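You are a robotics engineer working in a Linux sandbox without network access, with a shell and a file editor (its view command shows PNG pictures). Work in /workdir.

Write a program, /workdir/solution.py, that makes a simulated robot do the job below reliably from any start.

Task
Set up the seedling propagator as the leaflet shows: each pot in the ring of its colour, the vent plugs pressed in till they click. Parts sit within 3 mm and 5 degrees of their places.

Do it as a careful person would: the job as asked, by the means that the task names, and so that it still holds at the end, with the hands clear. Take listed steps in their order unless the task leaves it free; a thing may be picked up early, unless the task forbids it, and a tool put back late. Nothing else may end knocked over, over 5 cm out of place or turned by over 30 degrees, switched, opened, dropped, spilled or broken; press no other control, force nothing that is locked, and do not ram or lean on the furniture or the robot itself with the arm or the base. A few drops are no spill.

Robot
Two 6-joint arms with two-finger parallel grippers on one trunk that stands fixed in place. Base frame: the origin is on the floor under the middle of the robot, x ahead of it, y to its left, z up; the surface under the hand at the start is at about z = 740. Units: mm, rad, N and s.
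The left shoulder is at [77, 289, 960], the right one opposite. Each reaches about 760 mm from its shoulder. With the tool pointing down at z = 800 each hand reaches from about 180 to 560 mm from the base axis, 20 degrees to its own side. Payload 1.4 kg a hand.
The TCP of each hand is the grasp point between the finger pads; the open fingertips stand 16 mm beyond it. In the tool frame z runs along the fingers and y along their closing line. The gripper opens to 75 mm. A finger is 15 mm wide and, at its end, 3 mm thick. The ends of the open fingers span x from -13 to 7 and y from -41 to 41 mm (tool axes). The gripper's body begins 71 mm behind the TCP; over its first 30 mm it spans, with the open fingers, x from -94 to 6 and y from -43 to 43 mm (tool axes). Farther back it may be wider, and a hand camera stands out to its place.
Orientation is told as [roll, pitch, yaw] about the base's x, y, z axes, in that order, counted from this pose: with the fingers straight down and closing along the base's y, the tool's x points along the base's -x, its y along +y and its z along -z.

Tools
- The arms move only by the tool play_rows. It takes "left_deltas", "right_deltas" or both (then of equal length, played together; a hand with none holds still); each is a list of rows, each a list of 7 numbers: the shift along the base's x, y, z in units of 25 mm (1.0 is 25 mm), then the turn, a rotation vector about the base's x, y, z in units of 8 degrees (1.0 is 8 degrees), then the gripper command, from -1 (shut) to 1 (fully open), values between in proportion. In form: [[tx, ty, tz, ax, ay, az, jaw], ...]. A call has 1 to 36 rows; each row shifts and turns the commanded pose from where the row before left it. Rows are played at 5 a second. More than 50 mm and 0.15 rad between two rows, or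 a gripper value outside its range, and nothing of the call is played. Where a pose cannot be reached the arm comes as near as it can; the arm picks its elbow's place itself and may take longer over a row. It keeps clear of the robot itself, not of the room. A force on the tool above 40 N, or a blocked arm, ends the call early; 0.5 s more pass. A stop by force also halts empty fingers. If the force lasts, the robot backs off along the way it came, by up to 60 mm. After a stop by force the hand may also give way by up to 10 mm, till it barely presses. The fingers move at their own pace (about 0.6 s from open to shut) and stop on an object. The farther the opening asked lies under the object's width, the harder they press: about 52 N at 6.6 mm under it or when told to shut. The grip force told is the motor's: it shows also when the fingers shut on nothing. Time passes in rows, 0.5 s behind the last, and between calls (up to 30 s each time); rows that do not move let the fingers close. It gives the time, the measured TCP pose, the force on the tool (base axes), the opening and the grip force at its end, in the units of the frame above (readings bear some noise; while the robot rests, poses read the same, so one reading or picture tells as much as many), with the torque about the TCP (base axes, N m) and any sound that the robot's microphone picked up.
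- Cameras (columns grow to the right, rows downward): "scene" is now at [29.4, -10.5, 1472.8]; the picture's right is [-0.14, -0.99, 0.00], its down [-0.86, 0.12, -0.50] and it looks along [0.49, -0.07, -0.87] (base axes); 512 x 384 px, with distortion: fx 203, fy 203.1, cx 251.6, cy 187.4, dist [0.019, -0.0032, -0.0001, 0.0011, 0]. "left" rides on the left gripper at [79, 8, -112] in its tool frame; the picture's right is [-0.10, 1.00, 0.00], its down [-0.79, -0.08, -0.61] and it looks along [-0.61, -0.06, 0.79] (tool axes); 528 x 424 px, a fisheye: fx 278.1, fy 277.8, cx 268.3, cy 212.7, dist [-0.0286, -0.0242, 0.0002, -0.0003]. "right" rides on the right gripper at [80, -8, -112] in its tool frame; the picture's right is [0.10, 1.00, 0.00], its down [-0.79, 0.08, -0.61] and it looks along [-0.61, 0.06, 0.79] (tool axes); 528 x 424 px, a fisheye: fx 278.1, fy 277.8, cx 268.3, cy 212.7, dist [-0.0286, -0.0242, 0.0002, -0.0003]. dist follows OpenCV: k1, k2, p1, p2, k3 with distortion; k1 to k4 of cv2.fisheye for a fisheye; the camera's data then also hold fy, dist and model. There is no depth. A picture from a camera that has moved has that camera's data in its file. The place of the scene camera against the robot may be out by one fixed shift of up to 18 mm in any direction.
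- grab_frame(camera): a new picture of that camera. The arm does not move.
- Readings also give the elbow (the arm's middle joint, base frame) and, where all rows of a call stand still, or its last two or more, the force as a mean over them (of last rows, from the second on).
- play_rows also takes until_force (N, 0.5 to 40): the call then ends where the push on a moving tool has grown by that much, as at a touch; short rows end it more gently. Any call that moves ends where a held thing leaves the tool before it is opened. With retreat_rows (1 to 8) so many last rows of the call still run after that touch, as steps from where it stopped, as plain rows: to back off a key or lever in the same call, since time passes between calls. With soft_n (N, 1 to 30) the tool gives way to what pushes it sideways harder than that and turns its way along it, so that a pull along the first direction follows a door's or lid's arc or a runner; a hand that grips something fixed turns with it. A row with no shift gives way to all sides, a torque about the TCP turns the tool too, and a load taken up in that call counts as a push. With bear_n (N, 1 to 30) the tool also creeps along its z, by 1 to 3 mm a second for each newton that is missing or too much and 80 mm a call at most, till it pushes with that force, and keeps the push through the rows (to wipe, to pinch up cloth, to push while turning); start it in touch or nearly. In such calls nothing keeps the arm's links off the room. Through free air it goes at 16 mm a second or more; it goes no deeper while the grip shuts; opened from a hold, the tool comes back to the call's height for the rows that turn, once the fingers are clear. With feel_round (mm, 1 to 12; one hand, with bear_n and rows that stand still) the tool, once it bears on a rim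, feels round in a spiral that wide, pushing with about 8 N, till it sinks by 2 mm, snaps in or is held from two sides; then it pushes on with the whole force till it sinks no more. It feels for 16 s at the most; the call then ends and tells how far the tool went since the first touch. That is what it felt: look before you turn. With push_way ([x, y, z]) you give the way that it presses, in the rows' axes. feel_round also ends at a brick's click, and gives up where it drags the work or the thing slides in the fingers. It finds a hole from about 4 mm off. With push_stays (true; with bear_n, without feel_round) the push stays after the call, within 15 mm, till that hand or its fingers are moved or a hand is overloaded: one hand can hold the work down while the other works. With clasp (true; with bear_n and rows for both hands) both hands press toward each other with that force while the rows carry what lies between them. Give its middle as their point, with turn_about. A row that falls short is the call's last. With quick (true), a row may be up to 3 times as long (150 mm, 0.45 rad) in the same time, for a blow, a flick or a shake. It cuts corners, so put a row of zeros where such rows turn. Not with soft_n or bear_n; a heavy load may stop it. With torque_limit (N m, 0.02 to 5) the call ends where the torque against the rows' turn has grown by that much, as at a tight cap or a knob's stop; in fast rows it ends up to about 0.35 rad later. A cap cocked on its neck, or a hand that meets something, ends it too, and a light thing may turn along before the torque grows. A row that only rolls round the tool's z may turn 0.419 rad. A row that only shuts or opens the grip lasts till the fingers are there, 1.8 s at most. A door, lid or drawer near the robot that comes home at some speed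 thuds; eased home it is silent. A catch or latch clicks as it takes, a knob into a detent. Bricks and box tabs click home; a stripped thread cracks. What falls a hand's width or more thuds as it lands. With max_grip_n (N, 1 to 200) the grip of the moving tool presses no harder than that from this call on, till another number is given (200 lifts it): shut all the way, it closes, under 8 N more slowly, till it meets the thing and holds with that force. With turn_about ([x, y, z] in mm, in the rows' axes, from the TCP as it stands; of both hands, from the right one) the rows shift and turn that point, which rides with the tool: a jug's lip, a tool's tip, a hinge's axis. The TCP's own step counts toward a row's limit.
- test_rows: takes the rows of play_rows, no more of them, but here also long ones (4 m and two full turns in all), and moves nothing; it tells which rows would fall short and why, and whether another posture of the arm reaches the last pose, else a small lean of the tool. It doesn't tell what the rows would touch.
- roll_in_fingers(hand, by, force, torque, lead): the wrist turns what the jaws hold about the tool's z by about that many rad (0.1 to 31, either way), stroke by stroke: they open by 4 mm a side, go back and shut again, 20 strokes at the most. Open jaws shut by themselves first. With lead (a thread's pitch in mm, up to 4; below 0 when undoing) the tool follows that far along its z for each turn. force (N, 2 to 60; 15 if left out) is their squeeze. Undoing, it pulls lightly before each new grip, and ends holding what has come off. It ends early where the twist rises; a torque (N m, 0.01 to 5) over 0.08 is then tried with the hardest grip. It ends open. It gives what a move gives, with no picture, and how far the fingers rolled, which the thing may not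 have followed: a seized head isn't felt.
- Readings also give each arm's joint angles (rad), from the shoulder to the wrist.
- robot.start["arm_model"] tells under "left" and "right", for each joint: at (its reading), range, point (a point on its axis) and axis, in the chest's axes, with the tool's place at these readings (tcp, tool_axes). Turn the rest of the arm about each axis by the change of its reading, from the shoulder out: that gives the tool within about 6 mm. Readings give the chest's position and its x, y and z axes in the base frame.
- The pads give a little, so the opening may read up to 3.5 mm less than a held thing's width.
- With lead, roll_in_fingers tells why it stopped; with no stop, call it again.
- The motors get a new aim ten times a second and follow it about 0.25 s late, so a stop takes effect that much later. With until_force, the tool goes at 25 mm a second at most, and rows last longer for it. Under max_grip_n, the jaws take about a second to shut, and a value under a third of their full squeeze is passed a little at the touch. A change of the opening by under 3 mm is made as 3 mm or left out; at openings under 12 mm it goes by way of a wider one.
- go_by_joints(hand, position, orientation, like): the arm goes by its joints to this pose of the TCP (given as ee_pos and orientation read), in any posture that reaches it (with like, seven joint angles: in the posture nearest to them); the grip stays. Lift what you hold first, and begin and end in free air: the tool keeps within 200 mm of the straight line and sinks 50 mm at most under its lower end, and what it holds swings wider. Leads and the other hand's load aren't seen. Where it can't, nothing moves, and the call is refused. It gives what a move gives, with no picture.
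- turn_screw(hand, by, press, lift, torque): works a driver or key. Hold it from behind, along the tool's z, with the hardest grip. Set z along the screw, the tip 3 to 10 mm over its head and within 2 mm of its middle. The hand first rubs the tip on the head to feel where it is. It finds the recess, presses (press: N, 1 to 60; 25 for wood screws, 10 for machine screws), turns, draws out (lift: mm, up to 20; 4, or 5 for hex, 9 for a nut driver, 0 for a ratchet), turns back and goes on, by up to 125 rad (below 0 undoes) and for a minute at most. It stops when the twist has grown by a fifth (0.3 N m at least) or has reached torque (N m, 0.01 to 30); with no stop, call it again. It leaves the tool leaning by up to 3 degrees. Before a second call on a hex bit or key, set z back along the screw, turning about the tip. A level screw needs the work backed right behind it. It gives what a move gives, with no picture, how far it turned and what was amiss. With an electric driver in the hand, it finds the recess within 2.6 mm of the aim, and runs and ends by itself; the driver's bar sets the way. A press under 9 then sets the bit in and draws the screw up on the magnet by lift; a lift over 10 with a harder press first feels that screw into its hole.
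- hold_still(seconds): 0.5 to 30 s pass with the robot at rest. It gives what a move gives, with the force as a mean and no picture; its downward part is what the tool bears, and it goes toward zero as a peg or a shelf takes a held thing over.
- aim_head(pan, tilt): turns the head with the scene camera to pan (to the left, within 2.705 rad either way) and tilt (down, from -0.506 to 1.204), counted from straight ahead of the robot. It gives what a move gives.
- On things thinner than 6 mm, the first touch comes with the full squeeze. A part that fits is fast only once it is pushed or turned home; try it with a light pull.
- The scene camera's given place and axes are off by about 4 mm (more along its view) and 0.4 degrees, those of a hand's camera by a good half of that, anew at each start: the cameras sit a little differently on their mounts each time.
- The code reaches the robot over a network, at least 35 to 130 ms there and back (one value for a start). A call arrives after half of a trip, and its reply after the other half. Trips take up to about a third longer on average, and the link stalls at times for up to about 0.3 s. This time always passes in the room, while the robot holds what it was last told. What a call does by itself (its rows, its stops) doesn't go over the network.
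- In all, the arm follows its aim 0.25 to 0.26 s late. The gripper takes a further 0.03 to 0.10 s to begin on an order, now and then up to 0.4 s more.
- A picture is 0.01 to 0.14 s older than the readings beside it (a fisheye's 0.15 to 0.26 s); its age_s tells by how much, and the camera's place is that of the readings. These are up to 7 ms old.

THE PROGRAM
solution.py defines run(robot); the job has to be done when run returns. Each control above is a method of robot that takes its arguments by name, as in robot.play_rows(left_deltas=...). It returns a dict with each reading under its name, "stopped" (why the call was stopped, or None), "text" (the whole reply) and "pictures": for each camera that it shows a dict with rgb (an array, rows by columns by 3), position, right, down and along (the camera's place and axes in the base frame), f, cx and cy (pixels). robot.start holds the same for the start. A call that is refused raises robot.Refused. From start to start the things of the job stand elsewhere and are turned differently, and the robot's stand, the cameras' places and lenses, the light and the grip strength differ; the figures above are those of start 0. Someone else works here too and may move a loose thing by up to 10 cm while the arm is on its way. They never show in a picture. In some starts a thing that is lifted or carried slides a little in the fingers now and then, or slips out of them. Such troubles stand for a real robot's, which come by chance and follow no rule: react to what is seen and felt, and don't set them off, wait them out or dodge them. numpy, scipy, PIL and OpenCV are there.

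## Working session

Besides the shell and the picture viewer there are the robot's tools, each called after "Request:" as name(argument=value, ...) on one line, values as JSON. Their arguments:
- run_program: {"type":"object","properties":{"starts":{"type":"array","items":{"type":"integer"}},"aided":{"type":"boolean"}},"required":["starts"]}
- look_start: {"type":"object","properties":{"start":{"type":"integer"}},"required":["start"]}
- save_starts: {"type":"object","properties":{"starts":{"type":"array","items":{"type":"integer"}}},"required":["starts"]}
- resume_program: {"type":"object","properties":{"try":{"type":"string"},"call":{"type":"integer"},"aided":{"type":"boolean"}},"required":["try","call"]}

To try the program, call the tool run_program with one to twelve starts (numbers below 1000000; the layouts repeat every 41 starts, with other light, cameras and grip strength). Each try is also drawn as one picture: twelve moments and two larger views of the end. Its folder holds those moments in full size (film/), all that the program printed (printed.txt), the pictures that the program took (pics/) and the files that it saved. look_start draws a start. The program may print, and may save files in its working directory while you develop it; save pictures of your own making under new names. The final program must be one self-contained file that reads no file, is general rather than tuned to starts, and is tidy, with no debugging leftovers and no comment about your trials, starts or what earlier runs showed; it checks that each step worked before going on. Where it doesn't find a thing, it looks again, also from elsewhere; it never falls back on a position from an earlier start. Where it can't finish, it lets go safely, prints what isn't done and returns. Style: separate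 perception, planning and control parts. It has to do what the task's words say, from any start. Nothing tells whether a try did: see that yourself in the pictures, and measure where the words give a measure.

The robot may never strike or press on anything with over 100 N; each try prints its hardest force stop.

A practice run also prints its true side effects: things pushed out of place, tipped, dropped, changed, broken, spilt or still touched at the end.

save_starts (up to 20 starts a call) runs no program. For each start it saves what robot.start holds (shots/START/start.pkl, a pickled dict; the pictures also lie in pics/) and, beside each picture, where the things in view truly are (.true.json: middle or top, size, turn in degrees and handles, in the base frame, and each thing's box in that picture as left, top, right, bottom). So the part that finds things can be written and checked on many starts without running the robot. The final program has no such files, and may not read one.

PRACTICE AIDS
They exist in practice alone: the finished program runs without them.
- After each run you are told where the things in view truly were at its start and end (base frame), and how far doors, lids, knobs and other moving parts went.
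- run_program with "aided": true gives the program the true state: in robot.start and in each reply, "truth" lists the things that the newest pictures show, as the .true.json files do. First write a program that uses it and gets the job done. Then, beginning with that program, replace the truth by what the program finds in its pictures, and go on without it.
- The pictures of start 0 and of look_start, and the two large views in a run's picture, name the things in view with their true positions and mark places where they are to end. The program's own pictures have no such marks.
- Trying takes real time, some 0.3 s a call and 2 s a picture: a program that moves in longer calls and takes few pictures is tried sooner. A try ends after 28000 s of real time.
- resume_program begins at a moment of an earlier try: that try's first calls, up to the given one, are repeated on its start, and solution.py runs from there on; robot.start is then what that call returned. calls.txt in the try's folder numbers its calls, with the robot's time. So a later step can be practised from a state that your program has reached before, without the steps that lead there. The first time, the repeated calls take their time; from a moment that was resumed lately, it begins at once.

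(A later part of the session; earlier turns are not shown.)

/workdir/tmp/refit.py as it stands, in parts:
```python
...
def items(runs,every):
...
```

Request:
run_program(starts=[35,36,37,38,39,40], aided=false)

```text
start 35: the program ran to its end; ended at 954 s after 564 calls; force stops 0; side effects: none; picture: runs/049_start35/film.png
truly, at the start (base frame, mm): green water tray middle [468.0, -85.0, 757.0], turned 119.0 degrees; grey pot rack middle [672.0, -192.0, 762.0], turned 92.0 degrees; clear dome middle [597.0, 210.0, 790.0], turned -98.0 degrees; orange seedling pot middle [346.0, -312.0, 774.0], turned 120.0 degrees; white seedling pot middle [640.0, -331.0, 773.0], turned -98.0 degrees; blue seedling pot middle [312.0, -124.0, 774.0], turned 27.0 degrees; yellow seedling pot middle [508.0, -393.0, 773.0], turned 28.0 degrees; black gauge tube middle [338.0, 82.0, 762.0], turned 62.0 degrees; orange float middle [486.0, 95.0, 773.0], turned 75.0 degrees; red vent plug middle [356.0, 201.0, 750.0], turned -6.0 degrees; red vent plug middle [488.0, 311.0, 750.0], turned -57.0 degrees; sealed seedling dish middle [395.0, 420.0, 748.0], turned 90.0 degrees; orange seal ring middle [475.0, -725.0, 742.0], turned 90.0 degrees; moss brick middle [515.0, 420.0, 748.0], turned -2.0 degrees; yellow filter screen middle [475.0, -805.0, 769.0], turned 90.0 degrees; green filter cap middle [580.0, -720.0, 778.0], turned -90.0 degrees
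truly, at the end (base frame, mm): green water tray middle [468.0, -85.0, 757.0], turned 119.0 degrees; grey pot rack middle [469.0, -85.0, 766.0], turned 119.0 degrees; clear dome middle [467.0, -85.0, 816.0], turned -61.0 degrees; orange seedling pot middle [518.0, -121.0, 778.0], turned 149.0 degrees; white seedling pot middle [463.0, -23.0, 777.0], turned -55.0 degrees; blue seedling pot middle [474.0, -148.0, 778.0], turned 11.0 degrees; yellow seedling pot middle [416.0, -49.0, 777.0], turned 72.0 degrees; black gauge tube middle [470.0, -85.0, 766.0], turned 30.0 degrees; orange float middle [470.0, -85.0, 781.0], turned 90.0 degrees; red vent plug middle [494.0, -133.0, 848.0], turned -52.0 degrees; red vent plug middle [440.0, -37.0, 848.0], turned -88.0 degrees; sealed seedling dish middle [395.0, 420.0, 748.0], turned 90.0 degrees; white seedling box right front ear middle [367.0, 513.0, 741.0], turned to -0.0 degrees (shut 90.0, open 0.0); white seedling box inner wall middle [321.0, 620.0, 741.0], turned to 0.0 degrees (shut 90.0, open 0.0); white seedling box wall top middle [345.0, 620.0, 741.0], turned to -0.0 degrees (shut 90.0, open 0.0); white seedling box front wall middle [369.0, 620.0, 741.0], turned to -0.0 degrees (shut 90.0, open 0.0)
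truly, parts that move: white seedling box right front ear turns from 90 (shut) to 0 (open) degrees: -0 at the start, -0 to -0 on the way, -0 at the end; white seedling box inner wall turns from 90 (shut) to 0 (open) degrees: 0 at the start, 0 to 0 on the way, 0 at the end; white seedling box wall top turns from 90 (shut) to 0 (open) degrees: -0 at the start, -0 to -0 on the way, -0 at the end; white seedling box front wall turns from 90 (shut) to 0 (open) degrees: -0 at the start, -0 to -0 on the way, -0 at the end; white seedling box right side turns from 90 (shut) to 0 (open) degrees: 0 at the start, 0 to 0 on the way, 0 at the end; white seedling box right back ear turns from 90 (shut) to 0 (open) degrees: 0 at the start, 0 to 0 on the way, 0 at the end; white seedling box right lid wing turns from 90 (shut) to 0 (open) degrees: 0 at the start, 0 to 0 on the way, 0 at the end
The propagator is set up.

start 36: the program ran to its end; ended at 1116 s after 748 calls; force stops 0; side effects: none; picture: runs/049_start36/film.png
truly, at the start (base frame, mm): green water tray middle [356.0, -42.0, 757.0], turned -18.0 degrees; grey pot rack middle [525.0, -403.0, 762.0], turned 153.0 degrees; clear dome middle [344.0, 205.0, 790.0], turned 172.0 degrees; orange seedling pot middle [207.0, -320.0, 774.0], turned 129.0 degrees; white seedling pot middle [280.0, -341.0, 773.0], turned -87.0 degrees; blue seedling pot middle [306.0, -444.0, 774.0], turned -175.0 degrees; yellow seedling pot middle [255.0, -246.0, 773.0], turned 0.0 degrees; black gauge tube middle [200.0, 146.0, 762.0], turned -97.0 degrees; orange float middle [308.0, 84.0, 773.0], turned 59.0 degrees; red vent plug middle [506.0, -86.0, 750.0], turned 177.0 degrees; red vent plug middle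 [232.0, 317.0, 750.0], turned -111.0 degrees; sealed seedling dish middle [295.0, 370.0, 748.0], turned 90.0 degrees; moss brick middle [415.0, 370.0, 748.0], turned -2.0 degrees; orange seal ring middle [375.0, -775.0, 742.0], turned 90.0 degrees; green filter cap middle [480.0, -770.0, 778.0], turned -90.0 degrees; white seedling box right side middle [356.0, 463.0, 741.0], turned to 0.0 degrees (shut 90.0, open 0.0)
truly, at the end (base frame, mm): green water tray middle [357.0, -41.0, 757.0], turned -18.0 degrees; grey pot rack middle [357.0, -43.0, 766.0], turned 162.0 degrees; clear dome middle [356.0, -42.0, 816.0], turned 161.0 degrees; orange seedling pot middle [420.0, -36.0, 778.0], turned -129.0 degrees; white seedling pot middle [312.0, 0.0, 777.0], turned 15.0 degrees; blue seedling pot middle [402.0, -85.0, 778.0], turned -89.0 degrees; yellow seedling pot middle [295.0, -49.0, 777.0], turned -36.0 degrees; black gauge tube middle [357.0, -42.0, 766.0], turned -132.0 degrees; orange float middle [357.0, -42.0, 781.0], turned 69.0 degrees; red vent plug middle [408.0, -59.0, 848.0], turned -38.0 degrees; red vent plug middle [304.0, -24.0, 848.0], turned 141.0 degrees; white seedling box right front ear middle [267.0, 463.0, 741.0], turned to -0.0 degrees (shut 90.0, open 0.0); sealed seedling dish middle [295.0, 370.0, 748.0], turned 90.0 degrees; white seedling box right side middle [356.0, 463.0, 741.0], turned to 0.0 degrees (shut 90.0, open 0.0); white seedling box inner wall middle [222.0, 570.0, 741.0], turned to 0.0 degrees (shut 90.0, open 0.0); white seedling box wall top middle [245.0, 570.0, 741.0], turned to -0.0 degrees (shut 90.0, open 0.0)
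truly, parts that move: white seedling box right side turns from 90 (shut) to 0 (open) degrees: 0 at the start, 0 to 0 on the way, 0 at the end; white seedling box right front ear turns from 90 (shut) to 0 (open) degrees: -0 at the start, -0 to -0 on the way, -0 at the end; white seedling box inner wall turns from 90 (shut) to 0 (open) degrees: 0 at the start, 0 to 0 on the way, 0 at the end; white seedling box wall top turns from 90 (shut) to 0 (open) degrees: -0 at the start, -0 to -0 on the way, -0 at the end; white seedling box right back ear turns from 90 (shut) to 0 (open) degrees: 0 at the start, 0 to 0 on the way, 0 at the end; white seedling box right lid wing turns from 90 (shut) to 0 (open) degrees: 0 at the start, 0 to 0 on the way, 0 at the end
Trying again: the plug does not go in.
The propagator is set up.

start 37: the program ran to its end; ended at 917 s after 569 calls; force stops 0; side effects: none; picture: runs/049_start37/film.png
truly, at the start (base frame, mm): green water tray middle [505.0, -73.0, 757.0], turned -88.0 degrees; grey pot rack middle [512.0, -341.0, 762.0], turned 72.0 degrees; clear dome middle [289.0, -38.0, 790.0], turned 24.0 degrees; orange seedling pot middle [196.0, -227.0, 774.0], turned 160.0 degrees; white seedling pot middle [276.0, -223.0, 773.0], turned -15.0 degrees; blue seedling pot middle [286.0, -369.0, 774.0], turned 11.0 degrees; yellow seedling pot middle [385.0, -464.0, 773.0], turned -141.0 degrees; black gauge tube middle [213.0, 148.0, 762.0], turned -40.0 degrees; orange float middle [234.0, 89.0, 773.0], turned 104.0 degrees; red vent plug middle [582.0, 80.0, 750.0], turned -158.0 degrees; red vent plug middle [428.0, 128.0, 750.0], turned 23.0 degrees; sealed seedling dish middle [295.0, 370.0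, 748.0], turned 90.0 degrees; white seedling box right front ear middle [267.0, 463.0, 741.0], turned to -0.0 degrees (shut 90.0, open 0.0); white seedling box right side middle [356.0, 463.0, 741.0], turned to 0.0 degrees (shut 90.0, open 0.0); moss brick middle [415.0, 370.0, 748.0], turned -2.0 degrees; white seedling box right back ear middle [443.0, 463.0, 741.0], turned to 0.0 degrees (shut 90.0, open 0.0)
truly, at the end (base frame, mm): green water tray middle [505.0, -73.0, 757.0], turned -89.0 degrees; grey pot rack middle [506.0, -73.0, 766.0], turned 91.0 degrees; clear dome middle [505.0, -73.0, 816.0], turned 91.0 degrees; orange seedling pot middle [534.0, -129.0, 778.0], turned 87.0 degrees; white seedling pot middle [531.0, -15.0, 777.0], turned -74.0 degrees; blue seedling pot middle [478.0, -128.0, 778.0], turned 102.0 degrees; yellow seedling pot middle [476.0, -17.0, 777.0], turned -80.0 degrees; black gauge tube middle [505.0, -72.0, 766.0], turned -179.0 degrees; orange float middle [506.0, -72.0, 781.0], turned 1.0 degrees; red vent plug middle [503.0, -18.0, 848.0], turned -143.0 degrees; red vent plug middle [506.0, -128.0, 848.0], turned -6.0 degrees; white seedling box right front ear middle [267.0, 463.0, 741.0], turned to -0.0 degrees (shut 90.0, open 0.0); sealed seedling dish middle [295.0, 370.0, 748.0], turned 90.0 degrees; white seedling box right side middle [356.0, 463.0, 741.0], turned to 0.0 degrees (shut 90.0, open 0.0); white seedling box inner wall middle [222.0, 570.0, 741.0], turned to 0.0 degrees (shut 90.0, open 0.0); white seedling box wall top middle [245.0, 570.0, 741.0], turned to -0.0 degrees (shut 90.0, open 0.0)
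truly, parts that move: white seedling box right front ear turns from 90 (shut) to 0 (open) degrees: -0 at the start, -0 to -0 on the way, -0 at the end; white seedling box right side turns from 90 (shut) to 0 (open) degrees: 0 at the start, 0 to 0 on the way, 0 at the end; white seedling box right back ear turns from 90 (shut) to 0 (open) degrees: 0 at the start, 0 to 0 on the way, 0 at the end; white seedling box inner wall turns from 90 (shut) to 0 (open) degrees: 0 at the start, 0 to 0 on the way, 0 at the end; white seedling box wall top turns from 90 (shut) to 0 (open) degrees: -0 at the start, -0 to -0 on the way, -0 at the end; white seedling box right lid wing turns from 90 (shut) to 0 (open) degrees: 0 at the start, 0 to 0 on the way, 0 at the end
Trying again: the fingers missed the dome.
The propagator is set up.

start 38: the program ran to its end; ended at 814 s after 494 calls; force stops 0; side effects: none; picture: runs/049_start38/film.png
truly, at the start (base frame, mm): green water tray middle [449.0, -14.0, 757.0], turned -90.0 degrees; grey pot rack middle [569.0, -267.0, 762.0], turned 100.0 degrees; clear dome middle [440.0, 224.0, 790.0], turned 163.0 degrees; orange seedling pot middle [276.0, -245.0, 774.0], turned -164.0 degrees; white seedling pot middle [266.0, -316.0, 773.0], turned -12.0 degrees; blue seedling pot middle [259.0, -112.0, 774.0], turned -14.0 degrees; yellow seedling pot middle [616.0, -88.0, 773.0], turned 80.0 degrees; black gauge tube middle [372.0, -216.0, 762.0], turned -2.0 degrees; orange float middle [246.0, 54.0, 773.0], turned 72.0 degrees; red vent plug middle [348.0, 345.0, 750.0], turned 38.0 degrees; red vent plug middle [292.0, 351.0, 750.0], turned 71.0 degrees; sealed seedling dish middle [345.0,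 420.0, 748.0], turned 90.0 degrees; moss brick middle [465.0, 420.0, 748.0], turned -2.0 degrees; white seedling box right front ear middle [317.0, 513.0, 741.0], turned to -0.0 degrees (shut 90.0, open 0.0); white seedling box right side middle [406.0, 513.0, 741.0], turned to 0.0 degrees (shut 90.0, open 0.0); white seedling box right back ear middle [493.0, 513.0, 741.0], turned to 0.0 degrees (shut 90.0, open 0.0)
truly, at the end (base frame, mm): green water tray middle [448.0, -14.0, 757.0], turned -89.0 degrees; grey pot rack middle [447.0, -15.0, 766.0], turned 91.0 degrees; clear dome middle [447.0, -13.0, 816.0], turned 91.0 degrees; orange seedling pot middle [476.0, -69.0, 778.0], turned 152.0 degrees; white seedling pot middle [474.0, 42.0, 777.0], turned 92.0 degrees; blue seedling pot middle [422.0, -72.0, 778.0], turned -74.0 degrees; yellow seedling pot middle [419.0, 41.0, 777.0], turned 80.0 degrees; black gauge tube middle [446.0, -15.0, 766.0], turned 1.0 degrees; orange float middle [446.0, -14.0, 781.0], turned 74.0 degrees; red vent plug middle [448.0, -68.0, 848.0], turned -22.0 degrees; red vent plug middle [447.0, 42.0, 848.0], turned -18.0 degrees; sealed seedling dish middle [345.0, 420.0, 748.0], turned 90.0 degrees; white seedling box right front ear middle [317.0, 513.0, 741.0], turned to -0.0 degrees (shut 90.0, open 0.0); white seedling box right side middle [406.0, 513.0, 741.0], turned to 0.0 degrees (shut 90.0, open 0.0); white seedling box inner wall middle [271.0, 620.0, 741.0], turned to 0.0 degrees (shut 90.0, open 0.0); white seedling box wall top middle [295.0, 620.0, 741.0], turned to -0.0 degrees (shut 90.0, open 0.0)
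truly, parts that move: white seedling box right front ear turns from 90 (shut) to 0 (open) degrees: -0 at the start, -0 to -0 on the way, -0 at the end; white seedling box right side turns from 90 (shut) to 0 (open) degrees: 0 at the start, 0 to 0 on the way, 0 at the end; white seedling box right back ear turns from 90 (shut) to 0 (open) degrees: 0 at the start, 0 to 0 on the way, 0 at the end; white seedling box inner wall turns from 90 (shut) to 0 (open) degrees: 0 at the start, 0 to 0 on the way, 0 at the end; white seedling box wall top turns from 90 (shut) to 0 (open) degrees: -0 at the start, -0 to -0 on the way, -0 at the end; white seedling box right lid wing turns from 90 (shut) to 0 (open) degrees: 0 at the start, 0 to 0 on the way, 0 at the end
The propagator is set up.

start 39: the program ran to its end; ended at 885 s after 506 calls; force stops 0; side effects: none; picture: runs/049_start39/film.png
truly, at the start (base frame, mm): green water tray middle [356.0, -85.0, 757.0], turned 13.0 degrees; grey pot rack middle [498.0, -384.0, 762.0], turned 132.0 degrees; clear dome middle [475.0, 126.0, 790.0], turned -81.0 degrees; orange seedling pot middle [378.0, -216.0, 774.0], turned 68.0 degrees; white seedling pot middle [292.0, -435.0, 773.0], turned -178.0 degrees; blue seedling pot middle [283.0, -283.0, 774.0], turned -9.0 degrees; yellow seedling pot middle [515.0, -28.0, 773.0], turned 178.0 degrees; black gauge tube middle [294.0, 235.0, 762.0], turned -87.0 degrees; orange float middle [281.0, 57.0, 773.0], turned 62.0 degrees; red vent plug middle [227.0, 171.0, 750.0], turned 119.0 degrees; red vent plug middle [341.0, 109.0, 750.0], turned -53.0 degrees; sealed seedling dish middle [295.0, 320.0, 748.0], turned 90.0 degrees; moss brick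 middle [415.0, 320.0, 748.0], turned -2.0 degrees; white seedling box right front ear middle [267.0, 413.0, 741.0], turned to -0.0 degrees (shut 90.0, open 0.0); white seedling box right side middle [356.0, 413.0, 741.0], turned to 0.0 degrees (shut 90.0, open 0.0)
truly, at the end (base frame, mm): green water tray middle [356.0, -85.0, 757.0], turned 13.0 degrees; grey pot rack middle [356.0, -84.0, 766.0], turned -166.0 degrees; clear dome middle [357.0, -84.0, 816.0], turned -167.0 degrees; orange seedling pot middle [405.0, -43.0, 778.0], turned 141.0 degrees; white seedling pot middle [295.0, -71.0, 777.0], turned 28.0 degrees; blue seedling pot middle [418.0, -97.0, 778.0], turned -55.0 degrees; yellow seedling pot middle [309.0, -123.0, 777.0], turned 161.0 degrees; black gauge tube middle [356.0, -83.0, 766.0], turned -93.0 degrees; orange float middle [356.0, -84.0, 781.0], turned 61.0 degrees; red vent plug middle [303.0, -96.0, 848.0], turned -3.0 degrees; red vent plug middle [410.0, -71.0, 848.0], turned -84.0 degrees; white seedling box right front ear middle [267.0, 413.0, 741.0], turned to -0.0 degrees (shut 90.0, open 0.0); white seedling box inner wall middle [222.0, 520.0, 741.0], turned to 0.0 degrees (shut 90.0, open 0.0); white seedling box wall top middle [245.0, 520.0, 741.0], turned to -0.0 degrees (shut 90.0, open 0.0); white seedling box front wall middle [269.0, 520.0, 741.0], turned to -0.0 degrees (shut 90.0, open 0.0); sealed seedling dish middle [295.0, 320.0, 748.0], turned 90.0 degrees
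truly, parts that move: white seedling box right front ear turns from 90 (shut) to 0 (open) degrees: -0 at the start, -0 to -0 on the way, -0 at the end; white seedling box right side turns from 90 (shut) to 0 (open) degrees: 0 at the start, 0 to 0 on the way, 0 at the end; white seedling box inner wall turns from 90 (shut) to 0 (open) degrees: 0 at the start, 0 to 0 on the way, 0 at the end; white seedling box wall top turns from 90 (shut) to 0 (open) degrees: -0 at the start, -0 to -0 on the way, -0 at the end; white seedling box front wall turns from 90 (shut) to 0 (open) degrees: -0 at the start, -0 to -0 on the way, -0 at the end; white seedling box right back ear turns from 90 (shut) to 0 (open) degrees: 0 at the start, 0 to 0 on the way, 0 at the end; white seedling box right lid wing turns from 90 (shut) to 0 (open) degrees: 0 at the start, 0 to 0 on the way, 0 at the end; white seedling box back wall turns from 90 (shut) to 0 (open) degrees: -0 at the start, -0 to -0 on the way, -0 at the end
Trying again: the white pot is not where it was.
The propagator is set up.

start 40: the program ran to its end; ended at 1184 s after 694 calls; force stops 0; side effects: none; picture: runs/049_start40/film.png
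truly, at the start (base frame, mm): green water tray middle [693.0, -152.0, 757.0], turned -102.0 degrees; grey pot rack middle [683.0, -383.0, 762.0], turned -22.0 degrees; clear dome middle [609.0, 241.0, 790.0], turned 62.0 degrees; orange seedling pot middle [453.0, -285.0, 774.0], turned -55.0 degrees; white seedling pot middle [427.0, -168.0, 773.0], turned -103.0 degrees; blue seedling pot middle [534.0, -103.0, 774.0], turned 177.0 degrees; yellow seedling pot middle [405.0, 42.0, 773.0], turned 93.0 degrees; black gauge tube middle [461.0, 226.0, 762.0], turned 149.0 degrees; orange float middle [484.0, 117.0, 773.0], turned 78.0 degrees; red vent plug middle [329.0, 241.0, 750.0], turned -38.0 degrees; red vent plug middle [344.0, 74.0, 750.0], turned 11.0 degrees; white seedling box right front ear middle [417.0, 513.0, 741.0], turned to -0.0 degrees (shut 90.0, open 0.0); sealed seedling dish middle [445.0, 420.0, 748.0], turned 90.0 degrees; white seedling box inner wall middle [371.0, 620.0, 741.0], turned to 0.0 degrees (shut 90.0, open 0.0); white seedling box wall top middle [395.0, 620.0, 741.0], turned to -0.0 degrees (shut 90.0, open 0.0); white seedling box front wall middle [419.0, 620.0, 741.0], turned to -0.0 degrees (shut 90.0, open 0.0)
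truly, at the end (base frame, mm): green water tray middle [615.0, -186.0, 757.0], turned -148.0 degrees; grey pot rack middle [614.0, -185.0, 766.0], turned 32.0 degrees; clear dome middle [614.0, -186.0, 816.0], turned 32.0 degrees; orange seedling pot middle [581.0, -237.0, 778.0], turned 6.0 degrees; white seedling pot middle [678.0, -179.0, 777.0], turned -114.0 degrees; blue seedling pot middle [552.0, -193.0, 778.0], turned 163.0 degrees; yellow seedling pot middle [647.0, -132.0, 777.0], turned 50.0 degrees; black gauge tube middle [615.0, -186.0, 766.0], turned 63.0 degrees; orange float middle [615.0, -186.0, 781.0], turned 86.0 degrees; red vent plug middle [661.0, -157.0, 848.0], turned -97.0 degrees; red vent plug middle [567.0, -215.0, 848.0], turned -49.0 degrees; white seedling box right front ear middle [417.0, 513.0, 741.0], turned to -0.0 degrees (shut 90.0, open 0.0); sealed seedling dish middle [445.0, 420.0, 748.0], turned 90.0 degrees; white seedling box inner wall middle [371.0, 620.0, 741.0], turned to 0.0 degrees (shut 90.0, open 0.0); white seedling box wall top middle [395.0, 620.0, 741.0], turned to -0.0 degrees (shut 90.0, open 0.0); white seedling box front wall middle [419.0, 620.0, 741.0], turned to -0.0 degrees (shut 90.0, open 0.0)
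truly, parts that move: white seedling box right front ear turns from 90 (shut) to 0 (open) degrees: -0 at the start, -0 to -0 on the way, -0 at the end; white seedling box inner wall turns from 90 (shut) to 0 (open) degrees: 0 at the start, 0 to 0 on the way, 0 at the end; white seedling box wall top turns from 90 (shut) to 0 (open) degrees: -0 at the start, -0 to -0 on the way, -0 at the end; white seedling box front wall turns from 90 (shut) to 0 (open) degrees: -0 at the start, -0 to -0 on the way, -0 at the end; white seedling box right side turns from 90 (shut) to 0 (open) degrees: 0 at the start, 0 to 0 on the way, 0 at the end; white seedling box right back ear turns from 90 (shut) to 0 (open) degrees: 0 at the start, 0 to 0 on the way, 0 at the end; white seedling box right lid wing turns from 90 (shut) to 0 (open) degrees: 0 at the start, 0 to 0 on the way, 0 at the end
Trying again: the rack cannot be put down as it is held.
Trying again: the rack cannot be put down as it is held.
Trying again: the right arm was stopped (the held thing left the tool).
Trying again: the right arm was stopped (the held thing left the tool).
The propagator is set up.
```

```bash
cd /workdir && ls runs/049_start40 | head; cat runs/049_start40/printed.txt; cat > tmp/meas.py <<'E'
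# measures end positions typed from the run's truth lines
import numpy as np,sys
R={"y":(56,27),"w":(56,-27),"b":(-56,27),"o":(-56,-27)}
def rot(a): a=np.radians(a); return np.array([[np.cos(a),-np.sin(a)],[np.sin(a),np.cos(a)]])
for l in sys.stdin:
    if not l.strip(): continue
    n,*v=l.split(); v=np.array(v,float)
    tray,rack,dome=v[:9].reshape(3,3); o,w,b,y,tube,fl,p1,p2=v[9:].reshape(-1,2)
    L=np.linalg.norm; da=lambda a,b:abs((a-b+90)%180-90)
    pots={k:L(p-rack[:2]-rot(rack[2])@R[k]) for k,p in dict(y=y,w=w,b=b,o=o).items()}
    pl=[min(L(p-dome[:2]-rot(dome[2])@[s*55.2,0]) for s in(1,-1)) for p in(p1,p2)]
    print(n,f'rack {L(rack[:2]-tray[:2]):.1f}/{da(rack[2],tray[2]):.0f}deg dome {L(dome[:2]-tray[:2]):.1f}/{da(dome[2],tray[2]):.0f}deg tube {L(tube-rack[:2]):.1f} float {L(fl-tube):.1f}',*[f'{k} {d:.1f}' for k,d in pots.items()],'plugs',np.round(pl,1))
E
python tmp/meas.py <<'E'
35 468 -85 119 469 -85 119 467 -85 -61 518 -121 463 -23 474 -148 416 -49 470 -85 470 -85 494 -133 440 -37
36 357 -41 -18 357 -43 162 356 -42 161 420 -36 312 0 402 -85 295 -49 357 -42 357 -42 408 -59 304 -24
37 505 -73 -89 506 -73 91 505 -73 91 534 -129 531 -15 478 -128 476 -17 505 -72 506 -72 503 -18 506 -128
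38 448 -14 -89 447 -15 91 447 -13 91 476 -69 474 42 422 -72 419 41 446 -15 446 -14 448 -68 447 42
39 356 -85 13 356 -84 -166 357 -84 -167 405 -43 295 -71 418 -97 309 -123 356 -83 356 -84 303 -96 410 -71
40 615 -186 -148 614 -185 32 614 -186 32 581 -237 678 -179 552 -193 647 -132 615 -186 615 -186 661 -157 567 -215
E
```

```text
calls.txt
film
film.png
pics
printed.txt
solution.py
Trying again: the rack cannot be put down as it is held.
Trying again: the rack cannot be put down as it is held.
Trying again: the right arm was stopped (the held thing left the tool).
Trying again: the right arm was stopped (the held thing left the tool).
The propagator is set up.
35 rack 1.0/0deg dome 1.0/0deg tube 1.0 float 0.0 y 2.2 w 2.5 b 1.7 o 1.8 plugs [0.4 0.4]
36 rack 2.0/0deg dome 1.4/1deg tube 1.0 float 0.0 y 2.4 w 0.1 b 1.0 o 2.0 plugs [1.  0.2]
37 rack 1.0/0deg dome 0.0/0deg tube 1.4 float 1.0 y 2.1 w 1.8 b 2.5 o 0.5 plugs [1.1 0.2]
38 rack 1.4/0deg dome 1.4/0deg tube 1.0 float 1.0 y 0.5 w 1.1 b 1.2 o 1.8 plugs [0.2 1. ]
39 rack 1.0/1deg dome 1.4/0deg tube 1.0 float 1.0 y 1.1 w 0.4 b 1.2 o 1.7 plugs [0.5 1. ]
40 rack 1.4/0deg dome 1.0/0deg tube 1.4 float 0.0 y 0.5 w 2.3 b 1.2 o 0.6 plugs [0.3 0.3]
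```

View /workdir/runs/049_start40/film.png

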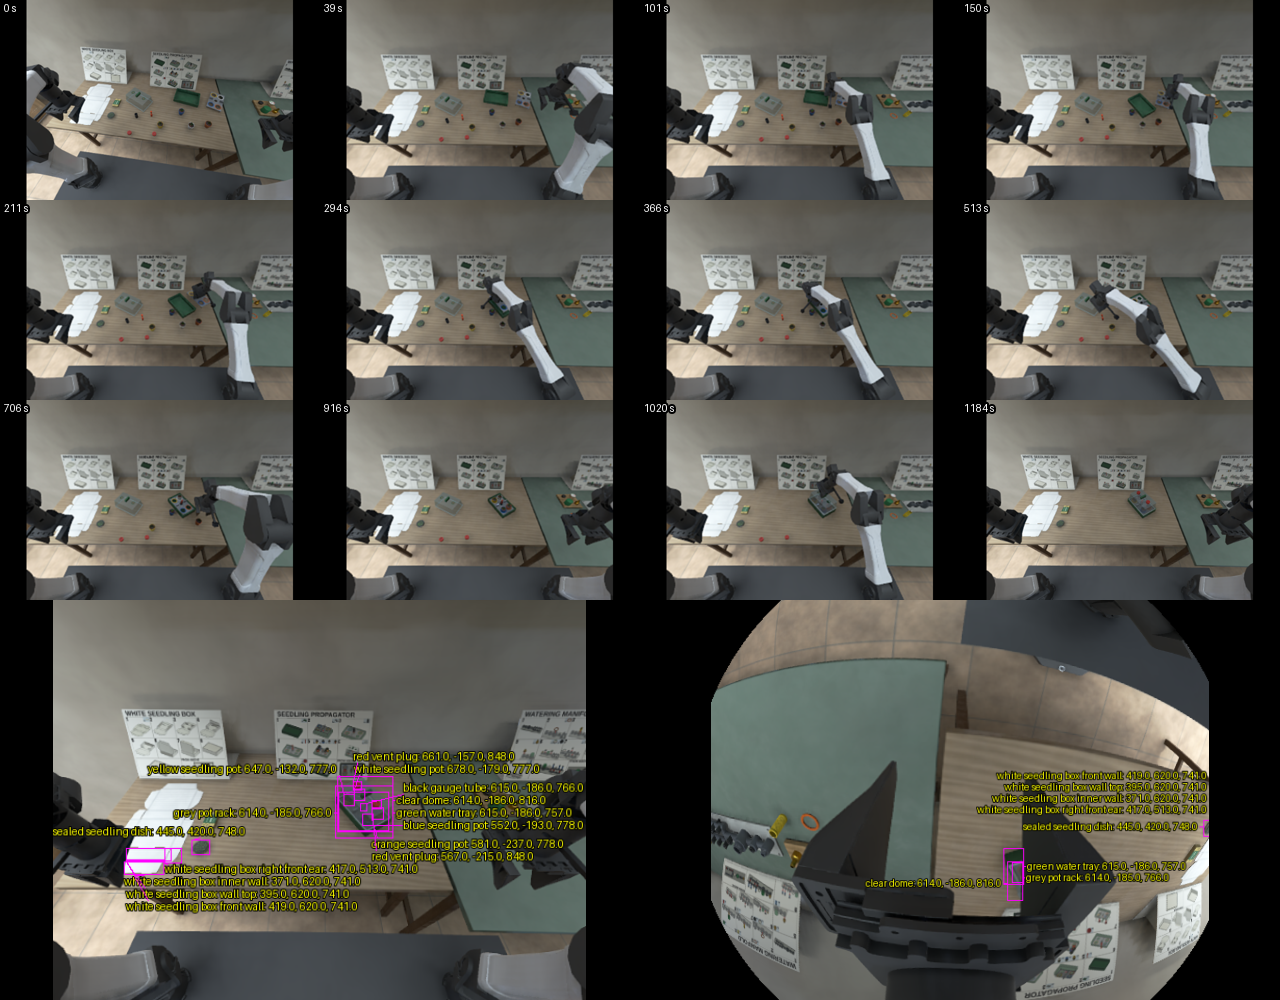

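Request:
run_program(starts=[198,300,310,320,327,330], aided=false)

```text
start 198: the program ran to its end; ended at 806 s after 457 calls; force stops 0; side effects: none; picture: runs/050_start198/film.png
truly, at the start (base frame, mm): green water tray middle [283.0, -178.0, 757.0], turned 78.0 degrees; grey pot rack middle [515.0, -388.0, 762.0], turned -79.0 degrees; clear dome middle [502.0, 46.0, 790.0], turned -36.0 degrees; orange seedling pot middle [442.0, -239.0, 774.0], turned 42.0 degrees; white seedling pot middle [178.0, -368.0, 773.0], turned 58.0 degrees; blue seedling pot middle [301.0, -402.0, 774.0], turned 19.0 degrees; yellow seedling pot middle [211.0, -481.0, 773.0], turned 47.0 degrees; black gauge tube middle [422.0, -106.0, 762.0], turned -118.0 degrees; orange float middle [342.0, 105.0, 773.0], turned 92.0 degrees; red vent plug middle [344.0, 20.0, 750.0], turned -157.0 degrees; red vent plug middle [244.0, 118.0, 750.0], turned -33.0 degrees; sealed seedling dish middle [295.0, 320.0, 748.0], turned 90.0 degrees; white seedling box right front ear middle [267.0, 413.0, 741.0], turned to -0.0 degrees (shut 90.0, open 0.0); white seedling box right side middle [356.0, 413.0, 741.0], turned to 0.0 degrees (shut 90.0, open 0.0); moss brick middle [415.0, 320.0, 748.0], turned -2.0 degrees; white seedling box right back ear middle [443.0, 413.0, 741.0], turned to 0.0 degrees (shut 90.0, open 0.0)
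truly, at the end (base frame, mm): green water tray middle [283.0, -178.0, 757.0], turned 78.0 degrees; grey pot rack middle [283.0, -178.0, 766.0], turned -101.0 degrees; clear dome middle [282.0, -179.0, 816.0], turned -102.0 degrees; orange seedling pot middle [268.0, -117.0, 778.0], turned 120.0 degrees; white seedling pot middle [245.0, -228.0, 777.0], turned 46.0 degrees; blue seedling pot middle [320.0, -128.0, 778.0], turned 83.0 degrees; yellow seedling pot middle [299.0, -238.0, 777.0], turned 4.0 degrees; black gauge tube middle [282.0, -178.0, 766.0], turned -144.0 degrees; orange float middle [283.0, -178.0, 781.0], turned 50.0 degrees; red vent plug middle [293.0, -125.0, 848.0], turned -169.0 degrees; red vent plug middle [271.0, -233.0, 848.0], turned -89.0 degrees; white seedling box right front ear middle [267.0, 413.0, 741.0], turned to -0.0 degrees (shut 90.0, open 0.0); white seedling box inner wall middle [222.0, 520.0, 741.0], turned to 0.0 degrees (shut 90.0, open 0.0); white seedling box wall top middle [245.0, 520.0, 741.0], turned to -0.0 degrees (shut 90.0, open 0.0); white seedling box front wall middle [269.0, 520.0, 741.0], turned to -0.0 degrees (shut 90.0, open 0.0); sealed seedling dish middle [295.0, 320.0, 748.0], turned 90.0 degrees
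truly, parts that move: white seedling box right front ear turns from 90 (shut) to 0 (open) degrees: -0 at the start, -0 to -0 on the way, -0 at the end; white seedling box right side turns from 90 (shut) to 0 (open) degrees: 0 at the start, 0 to 0 on the way, 0 at the end; white seedling box right back ear turns from 90 (shut) to 0 (open) degrees: 0 at the start, 0 to 0 on the way, 0 at the end; white seedling box inner wall turns from 90 (shut) to 0 (open) degrees: 0 at the start, 0 to 0 on the way, 0 at the end; white seedling box wall top turns from 90 (shut) to 0 (open) degrees: -0 at the start, -0 to -0 on the way, -0 at the end; white seedling box front wall turns from 90 (shut) to 0 (open) degrees: -0 at the start, -0 to -0 on the way, -0 at the end; white seedling box right lid wing turns from 90 (shut) to 0 (open) degrees: 0 at the start, 0 to 0 on the way, 0 at the end; white seedling box back wall turns from 90 (shut) to 0 (open) degrees: -0 at the start, -0 to -0 on the way, -0 at the end
The propagator is set up.

start 300: the program ran to its end; ended at 839 s after 509 calls; force stops 0; side effects: none; picture: runs/050_start300/film.png
truly, at the start (base frame, mm): green water tray middle [469.0, -133.0, 757.0], turned -145.0 degrees; grey pot rack middle [700.0, -217.0, 762.0], turned -106.0 degrees; clear dome middle [624.0, 114.0, 790.0], turned 11.0 degrees; orange seedling pot middle [394.0, -462.0, 774.0], turned -4.0 degrees; white seedling pot middle [738.0, -369.0, 773.0], turned -36.0 degrees; blue seedling pot middle [460.0, -324.0, 774.0], turned -12.0 degrees; yellow seedling pot middle [559.0, -341.0, 773.0], turned 32.0 degrees; black gauge tube middle [407.0, 163.0, 762.0], turned 4.0 degrees; orange float middle [386.0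, 34.0, 773.0], turned 74.0 degrees; red vent plug middle [456.0, 142.0, 750.0], turned 51.0 degrees; red vent plug middle [629.0, 2.0, 750.0], turned -148.0 degrees; white seedling box right front ear middle [417.0, 413.0, 741.0], turned to -0.0 degrees (shut 90.0, open 0.0); white seedling box inner wall middle [372.0, 520.0, 741.0], turned to 0.0 degrees (shut 90.0, open 0.0); white seedling box wall top middle [395.0, 520.0, 741.0], turned to -0.0 degrees (shut 90.0, open 0.0); white seedling box front wall middle [419.0, 520.0, 741.0], turned to -0.0 degrees (shut 90.0, open 0.0); sealed seedling dish middle [445.0, 320.0, 748.0], turned 90.0 degrees
truly, at the end (base frame, mm): green water tray middle [470.0, -133.0, 757.0], turned -146.0 degrees; grey pot rack middle [469.0, -132.0, 766.0], turned -145.0 degrees; clear dome middle [469.0, -133.0, 816.0], turned 34.0 degrees; orange seedling pot middle [499.0, -78.0, 778.0], turned 46.0 degrees; white seedling pot middle [408.0, -144.0, 777.0], turned 73.0 degrees; blue seedling pot middle [531.0, -122.0, 778.0], turned -53.0 degrees; yellow seedling pot middle [439.0, -186.0, 777.0], turned 66.0 degrees; black gauge tube middle [469.0, -134.0, 766.0], turned -82.0 degrees; orange float middle [469.0, -133.0, 781.0], turned 34.0 degrees; red vent plug middle [423.0, -164.0, 848.0], turned 26.0 degrees; red vent plug middle [514.0, -102.0, 848.0], turned -158.0 degrees; white seedling box inner wall middle [372.0, 520.0, 741.0], turned to 0.0 degrees (shut 90.0, open 0.0); white seedling box wall top middle [395.0, 520.0, 741.0], turned to -0.0 degrees (shut 90.0, open 0.0); white seedling box right front ear middle [417.0, 413.0, 741.0], turned to -0.0 degrees (shut 90.0, open 0.0); white seedling box front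 wall middle [419.0, 520.0, 741.0], turned to -0.0 degrees (shut 90.0, open 0.0); sealed seedling dish middle [445.0, 320.0, 748.0], turned 90.0 degrees
truly, parts that move: white seedling box right front ear turns from 90 (shut) to 0 (open) degrees: -0 at the start, -0 to -0 on the way, -0 at the end; white seedling box inner wall turns from 90 (shut) to 0 (open) degrees: 0 at the start, 0 to 0 on the way, 0 at the end; white seedling box wall top turns from 90 (shut) to 0 (open) degrees: -0 at the start, -0 to -0 on the way, -0 at the end; white seedling box front wall turns from 90 (shut) to 0 (open) degrees: -0 at the start, -0 to -0 on the way, -0 at the end; white seedling box right side turns from 90 (shut) to 0 (open) degrees: 0 at the start, 0 to 0 on the way, 0 at the end; white seedling box right back ear turns from 90 (shut) to 0 (open) degrees: 0 at the start, 0 to 0 on the way, 0 at the end; white seedling box right lid wing turns from 90 (shut) to 0 (open) degrees: 0 at the start, 0 to 0 on the way, 0 at the end
Trying again: the left arm was stopped (the arm was blocked).
The propagator is set up.

start 310: the program ran to its end; ended at 1000 s after 578 calls; force stops 0; side effects: none; picture: runs/050_start310/film.png
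truly, at the start (base frame, mm): green water tray middle [344.0, -94.0, 757.0], turned 90.0 degrees; grey pot rack middle [632.0, -264.0, 762.0], turned -147.0 degrees; clear dome middle [586.0, 170.0, 790.0], turned -7.0 degrees; orange seedling pot middle [379.0, -268.0, 774.0], turned 0.0 degrees; white seedling pot middle [507.0, -104.0, 773.0], turned 178.0 degrees; blue seedling pot middle [414.0, -423.0, 774.0], turned 54.0 degrees; yellow seedling pot middle [647.0, -60.0, 773.0], turned -101.0 degrees; black gauge tube middle [534.0, -45.0, 762.0], turned -132.0 degrees; orange float middle [368.0, 120.0, 773.0], turned 128.0 degrees; red vent plug middle [395.0, 199.0, 750.0], turned 57.0 degrees; red vent plug middle [291.0, 177.0, 750.0], turned -161.0 degrees; sealed seedling dish middle [395.0, 420.0, 748.0], turned 90.0 degrees; moss brick middle [515.0, 420.0, 748.0], turned -2.0 degrees; white seedling box right front ear middle [367.0, 513.0, 741.0], turned to -0.0 degrees (shut 90.0, open 0.0)
truly, at the end (base frame, mm): green water tray middle [344.0, -94.0, 757.0], turned 90.0 degrees; grey pot rack middle [343.0, -94.0, 766.0], turned -90.0 degrees; clear dome middle [344.0, -93.0, 816.0], turned -90.0 degrees; orange seedling pot middle [317.0, -38.0, 778.0], turned 30.0 degrees; white seedling pot middle [317.0, -150.0, 777.0], turned 179.0 degrees; blue seedling pot middle [371.0, -37.0, 778.0], turned 99.0 degrees; yellow seedling pot middle [370.0, -151.0, 777.0], turned -101.0 degrees; black gauge tube middle [343.0, -93.0, 766.0], turned -150.0 degrees; orange float middle [342.0, -93.0, 781.0], turned 99.0 degrees; red vent plug middle [343.0, -38.0, 848.0], turned 12.0 degrees; red vent plug middle [344.0, -148.0, 848.0], turned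 -176.0 degrees; sealed seedling dish middle [395.0, 420.0, 748.0], turned 90.0 degrees; white seedling box right front ear middle [367.0, 513.0, 741.0], turned to -0.0 degrees (shut 90.0, open 0.0); white seedling box inner wall middle [321.0, 620.0, 741.0], turned to 0.0 degrees (shut 90.0, open 0.0); white seedling box wall top middle [345.0, 620.0, 741.0], turned to -0.0 degrees (shut 90.0, open 0.0); white seedling box front wall middle [369.0, 620.0, 741.0], turned to -0.0 degrees (shut 90.0, open 0.0)
truly, parts that move: white seedling box right front ear turns from 90 (shut) to 0 (open) degrees: -0 at the start, -0 to -0 on the way, -0 at the end; white seedling box inner wall turns from 90 (shut) to 0 (open) degrees: 0 at the start, 0 to 0 on the way, 0 at the end; white seedling box wall top turns from 90 (shut) to 0 (open) degrees: -0 at the start, -0 to -0 on the way, -0 at the end; white seedling box front wall turns from 90 (shut) to 0 (open) degrees: -0 at the start, -0 to -0 on the way, -0 at the end; white seedling box right side turns from 90 (shut) to 0 (open) degrees: 0 at the start, 0 to 0 on the way, 0 at the end; white seedling box right back ear turns from 90 (shut) to 0 (open) degrees: 0 at the start, 0 to 0 on the way, 0 at the end; white seedling box right lid wing turns from 90 (shut) to 0 (open) degrees: 0 at the start, 0 to 0 on the way, 0 at the end
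The propagator is set up.

start 320: the program ran to its end; ended at 874 s after 509 calls; force stops 0; side effects: none; picture: runs/050_start320/film.png
truly, at the start (base frame, mm): green water tray middle [511.0, 15.0, 757.0], turned -93.0 degrees; grey pot rack middle [584.0, -359.0, 762.0], turned -179.0 degrees; clear dome middle [666.0, 118.0, 790.0], turned 87.0 degrees; orange seedling pot middle [350.0, -300.0, 774.0], turned -118.0 degrees; white seedling pot middle [341.0, -88.0, 773.0], turned 64.0 degrees; blue seedling pot middle [471.0, -208.0, 774.0], turned 110.0 degrees; yellow seedling pot middle [334.0, -388.0, 773.0], turned -58.0 degrees; black gauge tube middle [319.0, 269.0, 762.0], turned -100.0 degrees; orange float middle [285.0, 26.0, 773.0], turned 107.0 degrees; red vent plug middle [309.0, 172.0, 750.0], turned -143.0 degrees; red vent plug middle [509.0, 177.0, 750.0], turned -19.0 degrees; sealed seedling dish middle [395.0, 420.0, 748.0], turned 90.0 degrees; moss brick middle [515.0, 420.0, 748.0], turned -2.0 degrees
truly, at the end (base frame, mm): green water tray middle [511.0, 15.0, 757.0], turned -92.0 degrees; grey pot rack middle [509.0, 13.0, 766.0], turned -92.0 degrees; clear dome middle [511.0, 14.0, 816.0], turned 88.0 degrees; orange seedling pot middle [486.0, 72.0, 778.0], turned -90.0 degrees; white seedling pot middle [482.0, -40.0, 777.0], turned 47.0 degrees; blue seedling pot middle [539.0, 68.0, 778.0], turned 138.0 degrees; yellow seedling pot middle [536.0, -42.0, 777.0], turned -15.0 degrees; black gauge tube middle [510.0, 14.0, 766.0], turned -88.0 degrees; orange float middle [510.0, 15.0, 781.0], turned 133.0 degrees; red vent plug middle [508.0, -41.0, 848.0], turned -176.0 degrees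; red vent plug middle [513.0, 69.0, 848.0], turned 54.0 degrees; sealed seedling dish middle [395.0, 420.0, 748.0], turned 90.0 degrees; white seedling box right front ear middle [367.0, 513.0, 741.0], turned to -0.0 degrees (shut 90.0, open 0.0); white seedling box inner wall middle [321.0, 620.0, 741.0], turned to 0.0 degrees (shut 90.0, open 0.0); white seedling box wall top middle [345.0, 620.0, 741.0], turned to -0.0 degrees (shut 90.0, open 0.0); white seedling box front wall middle [369.0, 620.0, 741.0], turned to -0.0 degrees (shut 90.0, open 0.0)
truly, parts that move: white seedling box right front ear turns from 90 (shut) to 0 (open) degrees: -0 at the start, -0 to -0 on the way, -0 at the end; white seedling box inner wall turns from 90 (shut) to 0 (open) degrees: 0 at the start, 0 to 0 on the way, 0 at the end; white seedling box wall top turns from 90 (shut) to 0 (open) degrees: -0 at the start, -0 to -0 on the way, -0 at the end; white seedling box front wall turns from 90 (shut) to 0 (open) degrees: -0 at the start, -0 to -0 on the way, -0 at the end; white seedling box right side turns from 90 (shut) to 0 (open) degrees: 0 at the start, 0 to 0 on the way, 0 at the end; white seedling box right back ear turns from 90 (shut) to 0 (open) degrees: 0 at the start, 0 to 0 on the way, 0 at the end; white seedling box right lid wing turns from 90 (shut) to 0 (open) degrees: 0 at the start, 0 to 0 on the way, 0 at the end
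The propagator is set up.

start 327: the program ran to its end; ended at 864 s after 546 calls; force stops 0; side effects: none; picture: runs/050_start327/film.png
truly, at the start (base frame, mm): green water tray middle [693.0, -152.0, 757.0], turned -102.0 degrees; grey pot rack middle [683.0, -384.0, 762.0], turned -22.0 degrees; clear dome middle [609.0, 240.0, 790.0], turned 62.0 degrees; orange seedling pot middle [453.0, -285.0, 774.0], turned -55.0 degrees; white seedling pot middle [426.0, -168.0, 773.0], turned -103.0 degrees; blue seedling pot middle [534.0, -104.0, 774.0], turned 177.0 degrees; yellow seedling pot middle [405.0, 41.0, 773.0], turned 93.0 degrees; black gauge tube middle [461.0, 226.0, 762.0], turned 149.0 degrees; orange float middle [484.0, 117.0, 773.0], turned 78.0 degrees; red vent plug middle [330.0, 241.0, 750.0], turned -38.0 degrees; red vent plug middle [344.0, 74.0, 750.0], turned 11.0 degrees; white seedling box right front ear middle [417.0, 513.0, 741.0], turned to -0.0 degrees (shut 90.0, open 0.0); sealed seedling dish middle [445.0, 420.0, 748.0], turned 90.0 degrees; white seedling box inner wall middle [372.0, 620.0, 741.0], turned to 0.0 degrees (shut 90.0, open 0.0); white seedling box wall top middle [395.0, 620.0, 741.0], turned to -0.0 degrees (shut 90.0, open 0.0); white seedling box front wall middle [419.0, 620.0, 741.0], turned to -0.0 degrees (shut 90.0, open 0.0)
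truly, at the end (base frame, mm): green water tray middle [614.0, -189.0, 757.0], turned -149.0 degrees; grey pot rack middle [613.0, -190.0, 766.0], turned 31.0 degrees; clear dome middle [614.0, -190.0, 816.0], turned 31.0 degrees; orange seedling pot middle [580.0, -241.0, 778.0], turned -101.0 degrees; white seedling pot middle [677.0, -185.0, 777.0], turned -103.0 degrees; blue seedling pot middle [553.0, -196.0, 778.0], turned -153.0 degrees; yellow seedling pot middle [646.0, -137.0, 777.0], turned 34.0 degrees; black gauge tube middle [614.0, -189.0, 766.0], turned 63.0 degrees; orange float middle [614.0, -189.0, 781.0], turned 47.0 degrees; red vent plug middle [661.0, -162.0, 848.0], turned -84.0 degrees; red vent plug middle [567.0, -219.0, 848.0], turned -50.0 degrees; white seedling box right front ear middle [417.0, 513.0, 741.0], turned to -0.0 degrees (shut 90.0, open 0.0); sealed seedling dish middle [445.0, 420.0, 748.0], turned 90.0 degrees; white seedling box inner wall middle [372.0, 620.0, 741.0], turned to 0.0 degrees (shut 90.0, open 0.0); white seedling box wall top middle [395.0, 620.0, 741.0], turned to -0.0 degrees (shut 90.0, open 0.0); white seedling box front wall middle [419.0, 620.0, 741.0], turned to -0.0 degrees (shut 90.0, open 0.0)
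truly, parts that move: white seedling box right front ear turns from 90 (shut) to 0 (open) degrees: -0 at the start, -0 to -0 on the way, -0 at the end; white seedling box inner wall turns from 90 (shut) to 0 (open) degrees: 0 at the start, 0 to 0 on the way, 0 at the end; white seedling box wall top turns from 90 (shut) to 0 (open) degrees: -0 at the start, -0 to -0 on the way, -0 at the end; white seedling box front wall turns from 90 (shut) to 0 (open) degrees: -0 at the start, -0 to -0 on the way, -0 at the end; white seedling box right side turns from 90 (shut) to 0 (open) degrees: 0 at the start, 0 to 0 on the way, 0 at the end; white seedling box right back ear turns from 90 (shut) to 0 (open) degrees: 0 at the start, 0 to 0 on the way, 0 at the end; white seedling box right lid wing turns from 90 (shut) to 0 (open) degrees: 0 at the start, 0 to 0 on the way, 0 at the end
The propagator is set up.

start 330: the program ran to its end; ended at 729 s after 440 calls; force stops 0; side effects: none; picture: runs/050_start330/film.png
truly, at the start (base frame, mm): green water tray middle [507.0, -182.0, 757.0], turned 174.0 degrees; grey pot rack middle [634.0, -429.0, 762.0], turned -82.0 degrees; clear dome middle [506.0, 85.0, 790.0], turned -22.0 degrees; orange seedling pot middle [410.0, -322.0, 774.0], turned -123.0 degrees; white seedling pot middle [427.0, -434.0, 773.0], turned -92.0 degrees; blue seedling pot middle [409.0, -511.0, 774.0], turned -66.0 degrees; yellow seedling pot middle [305.0, -512.0, 773.0], turned 18.0 degrees; black gauge tube middle [296.0, -316.0, 762.0], turned 15.0 degrees; orange float middle [256.0, -91.0, 773.0], turned 65.0 degrees; red vent plug middle [333.0, -251.0, 750.0], turned 15.0 degrees; red vent plug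 middle [264.0, -14.0, 750.0], turned 95.0 degrees; sealed seedling dish middle [345.0, 270.0, 748.0], turned 90.0 degrees; moss brick middle [465.0, 270.0, 748.0], turned -2.0 degrees; white seedling box right front ear middle [317.0, 363.0, 741.0], turned to -0.0 degrees (shut 90.0, open 0.0); white seedling box right side middle [406.0, 363.0, 741.0], turned to 0.0 degrees (shut 90.0, open 0.0)
truly, at the end (base frame, mm): green water tray middle [507.0, -183.0, 757.0], turned 174.0 degrees; grey pot rack middle [506.0, -183.0, 766.0], turned -6.0 degrees; clear dome middle [507.0, -184.0, 816.0], turned -6.0 degrees; orange seedling pot middle [449.0, -205.0, 778.0], turned -99.0 degrees; white seedling pot middle [558.0, -214.0, 777.0], turned -24.0 degrees; blue seedling pot middle [454.0, -150.0, 778.0], turned 18.0 degrees; yellow seedling pot middle [564.0, -162.0, 777.0], turned 102.0 degrees; black gauge tube middle [506.0, -184.0, 766.0], turned 144.0 degrees; orange float middle [506.0, -184.0, 781.0], turned 30.0 degrees; red vent plug middle [452.0, -178.0, 848.0], turned 114.0 degrees; red vent plug middle [561.0, -189.0, 848.0], turned 29.0 degrees; white seedling box inner wall middle [272.0, 470.0, 741.0], turned to 0.0 degrees (shut 90.0, open 0.0); white seedling box wall top middle [295.0, 470.0, 741.0], turned to -0.0 degrees (shut 90.0, open 0.0); white seedling box front wall middle [319.0, 470.0, 741.0], turned to -0.0 degrees (shut 90.0, open 0.0); white seedling box right front ear middle [317.0, 363.0, 741.0], turned to -0.0 degrees (shut 90.0, open 0.0); white seedling box left front ear middle [317.0, 577.0, 741.0], turned to -0.0 degrees (shut 90.0, open 0.0)
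truly, parts that move: white seedling box right front ear turns from 90 (shut) to 0 (open) degrees: -0 at the start, -0 to -0 on the way, -0 at the end; white seedling box right side turns from 90 (shut) to 0 (open) degrees: 0 at the start, 0 to 0 on the way, 0 at the end; white seedling box inner wall turns from 90 (shut) to 0 (open) degrees: 0 at the start, 0 to 0 on the way, 0 at the end; white seedling box wall top turns from 90 (shut) to 0 (open) degrees: -0 at the start, -0 to -0 on the way, -0 at the end; white seedling box front wall turns from 90 (shut) to 0 (open) degrees: -0 at the start, -0 to -0 on the way, -0 at the end; white seedling box left front ear turns from 90 (shut) to 0 (open) degrees: -0 at the start, -0 to -0 on the way, -0 at the end; white seedling box right back ear turns from 90 (shut) to 0 (open) degrees: 0 at the start, 0 to 0 on the way, 0 at the end; white seedling box back wall turns from 90 (shut) to 0 (open) degrees: -0 at the start, -0 to -0 on the way, -0 at the end
The propagator is set up.
```

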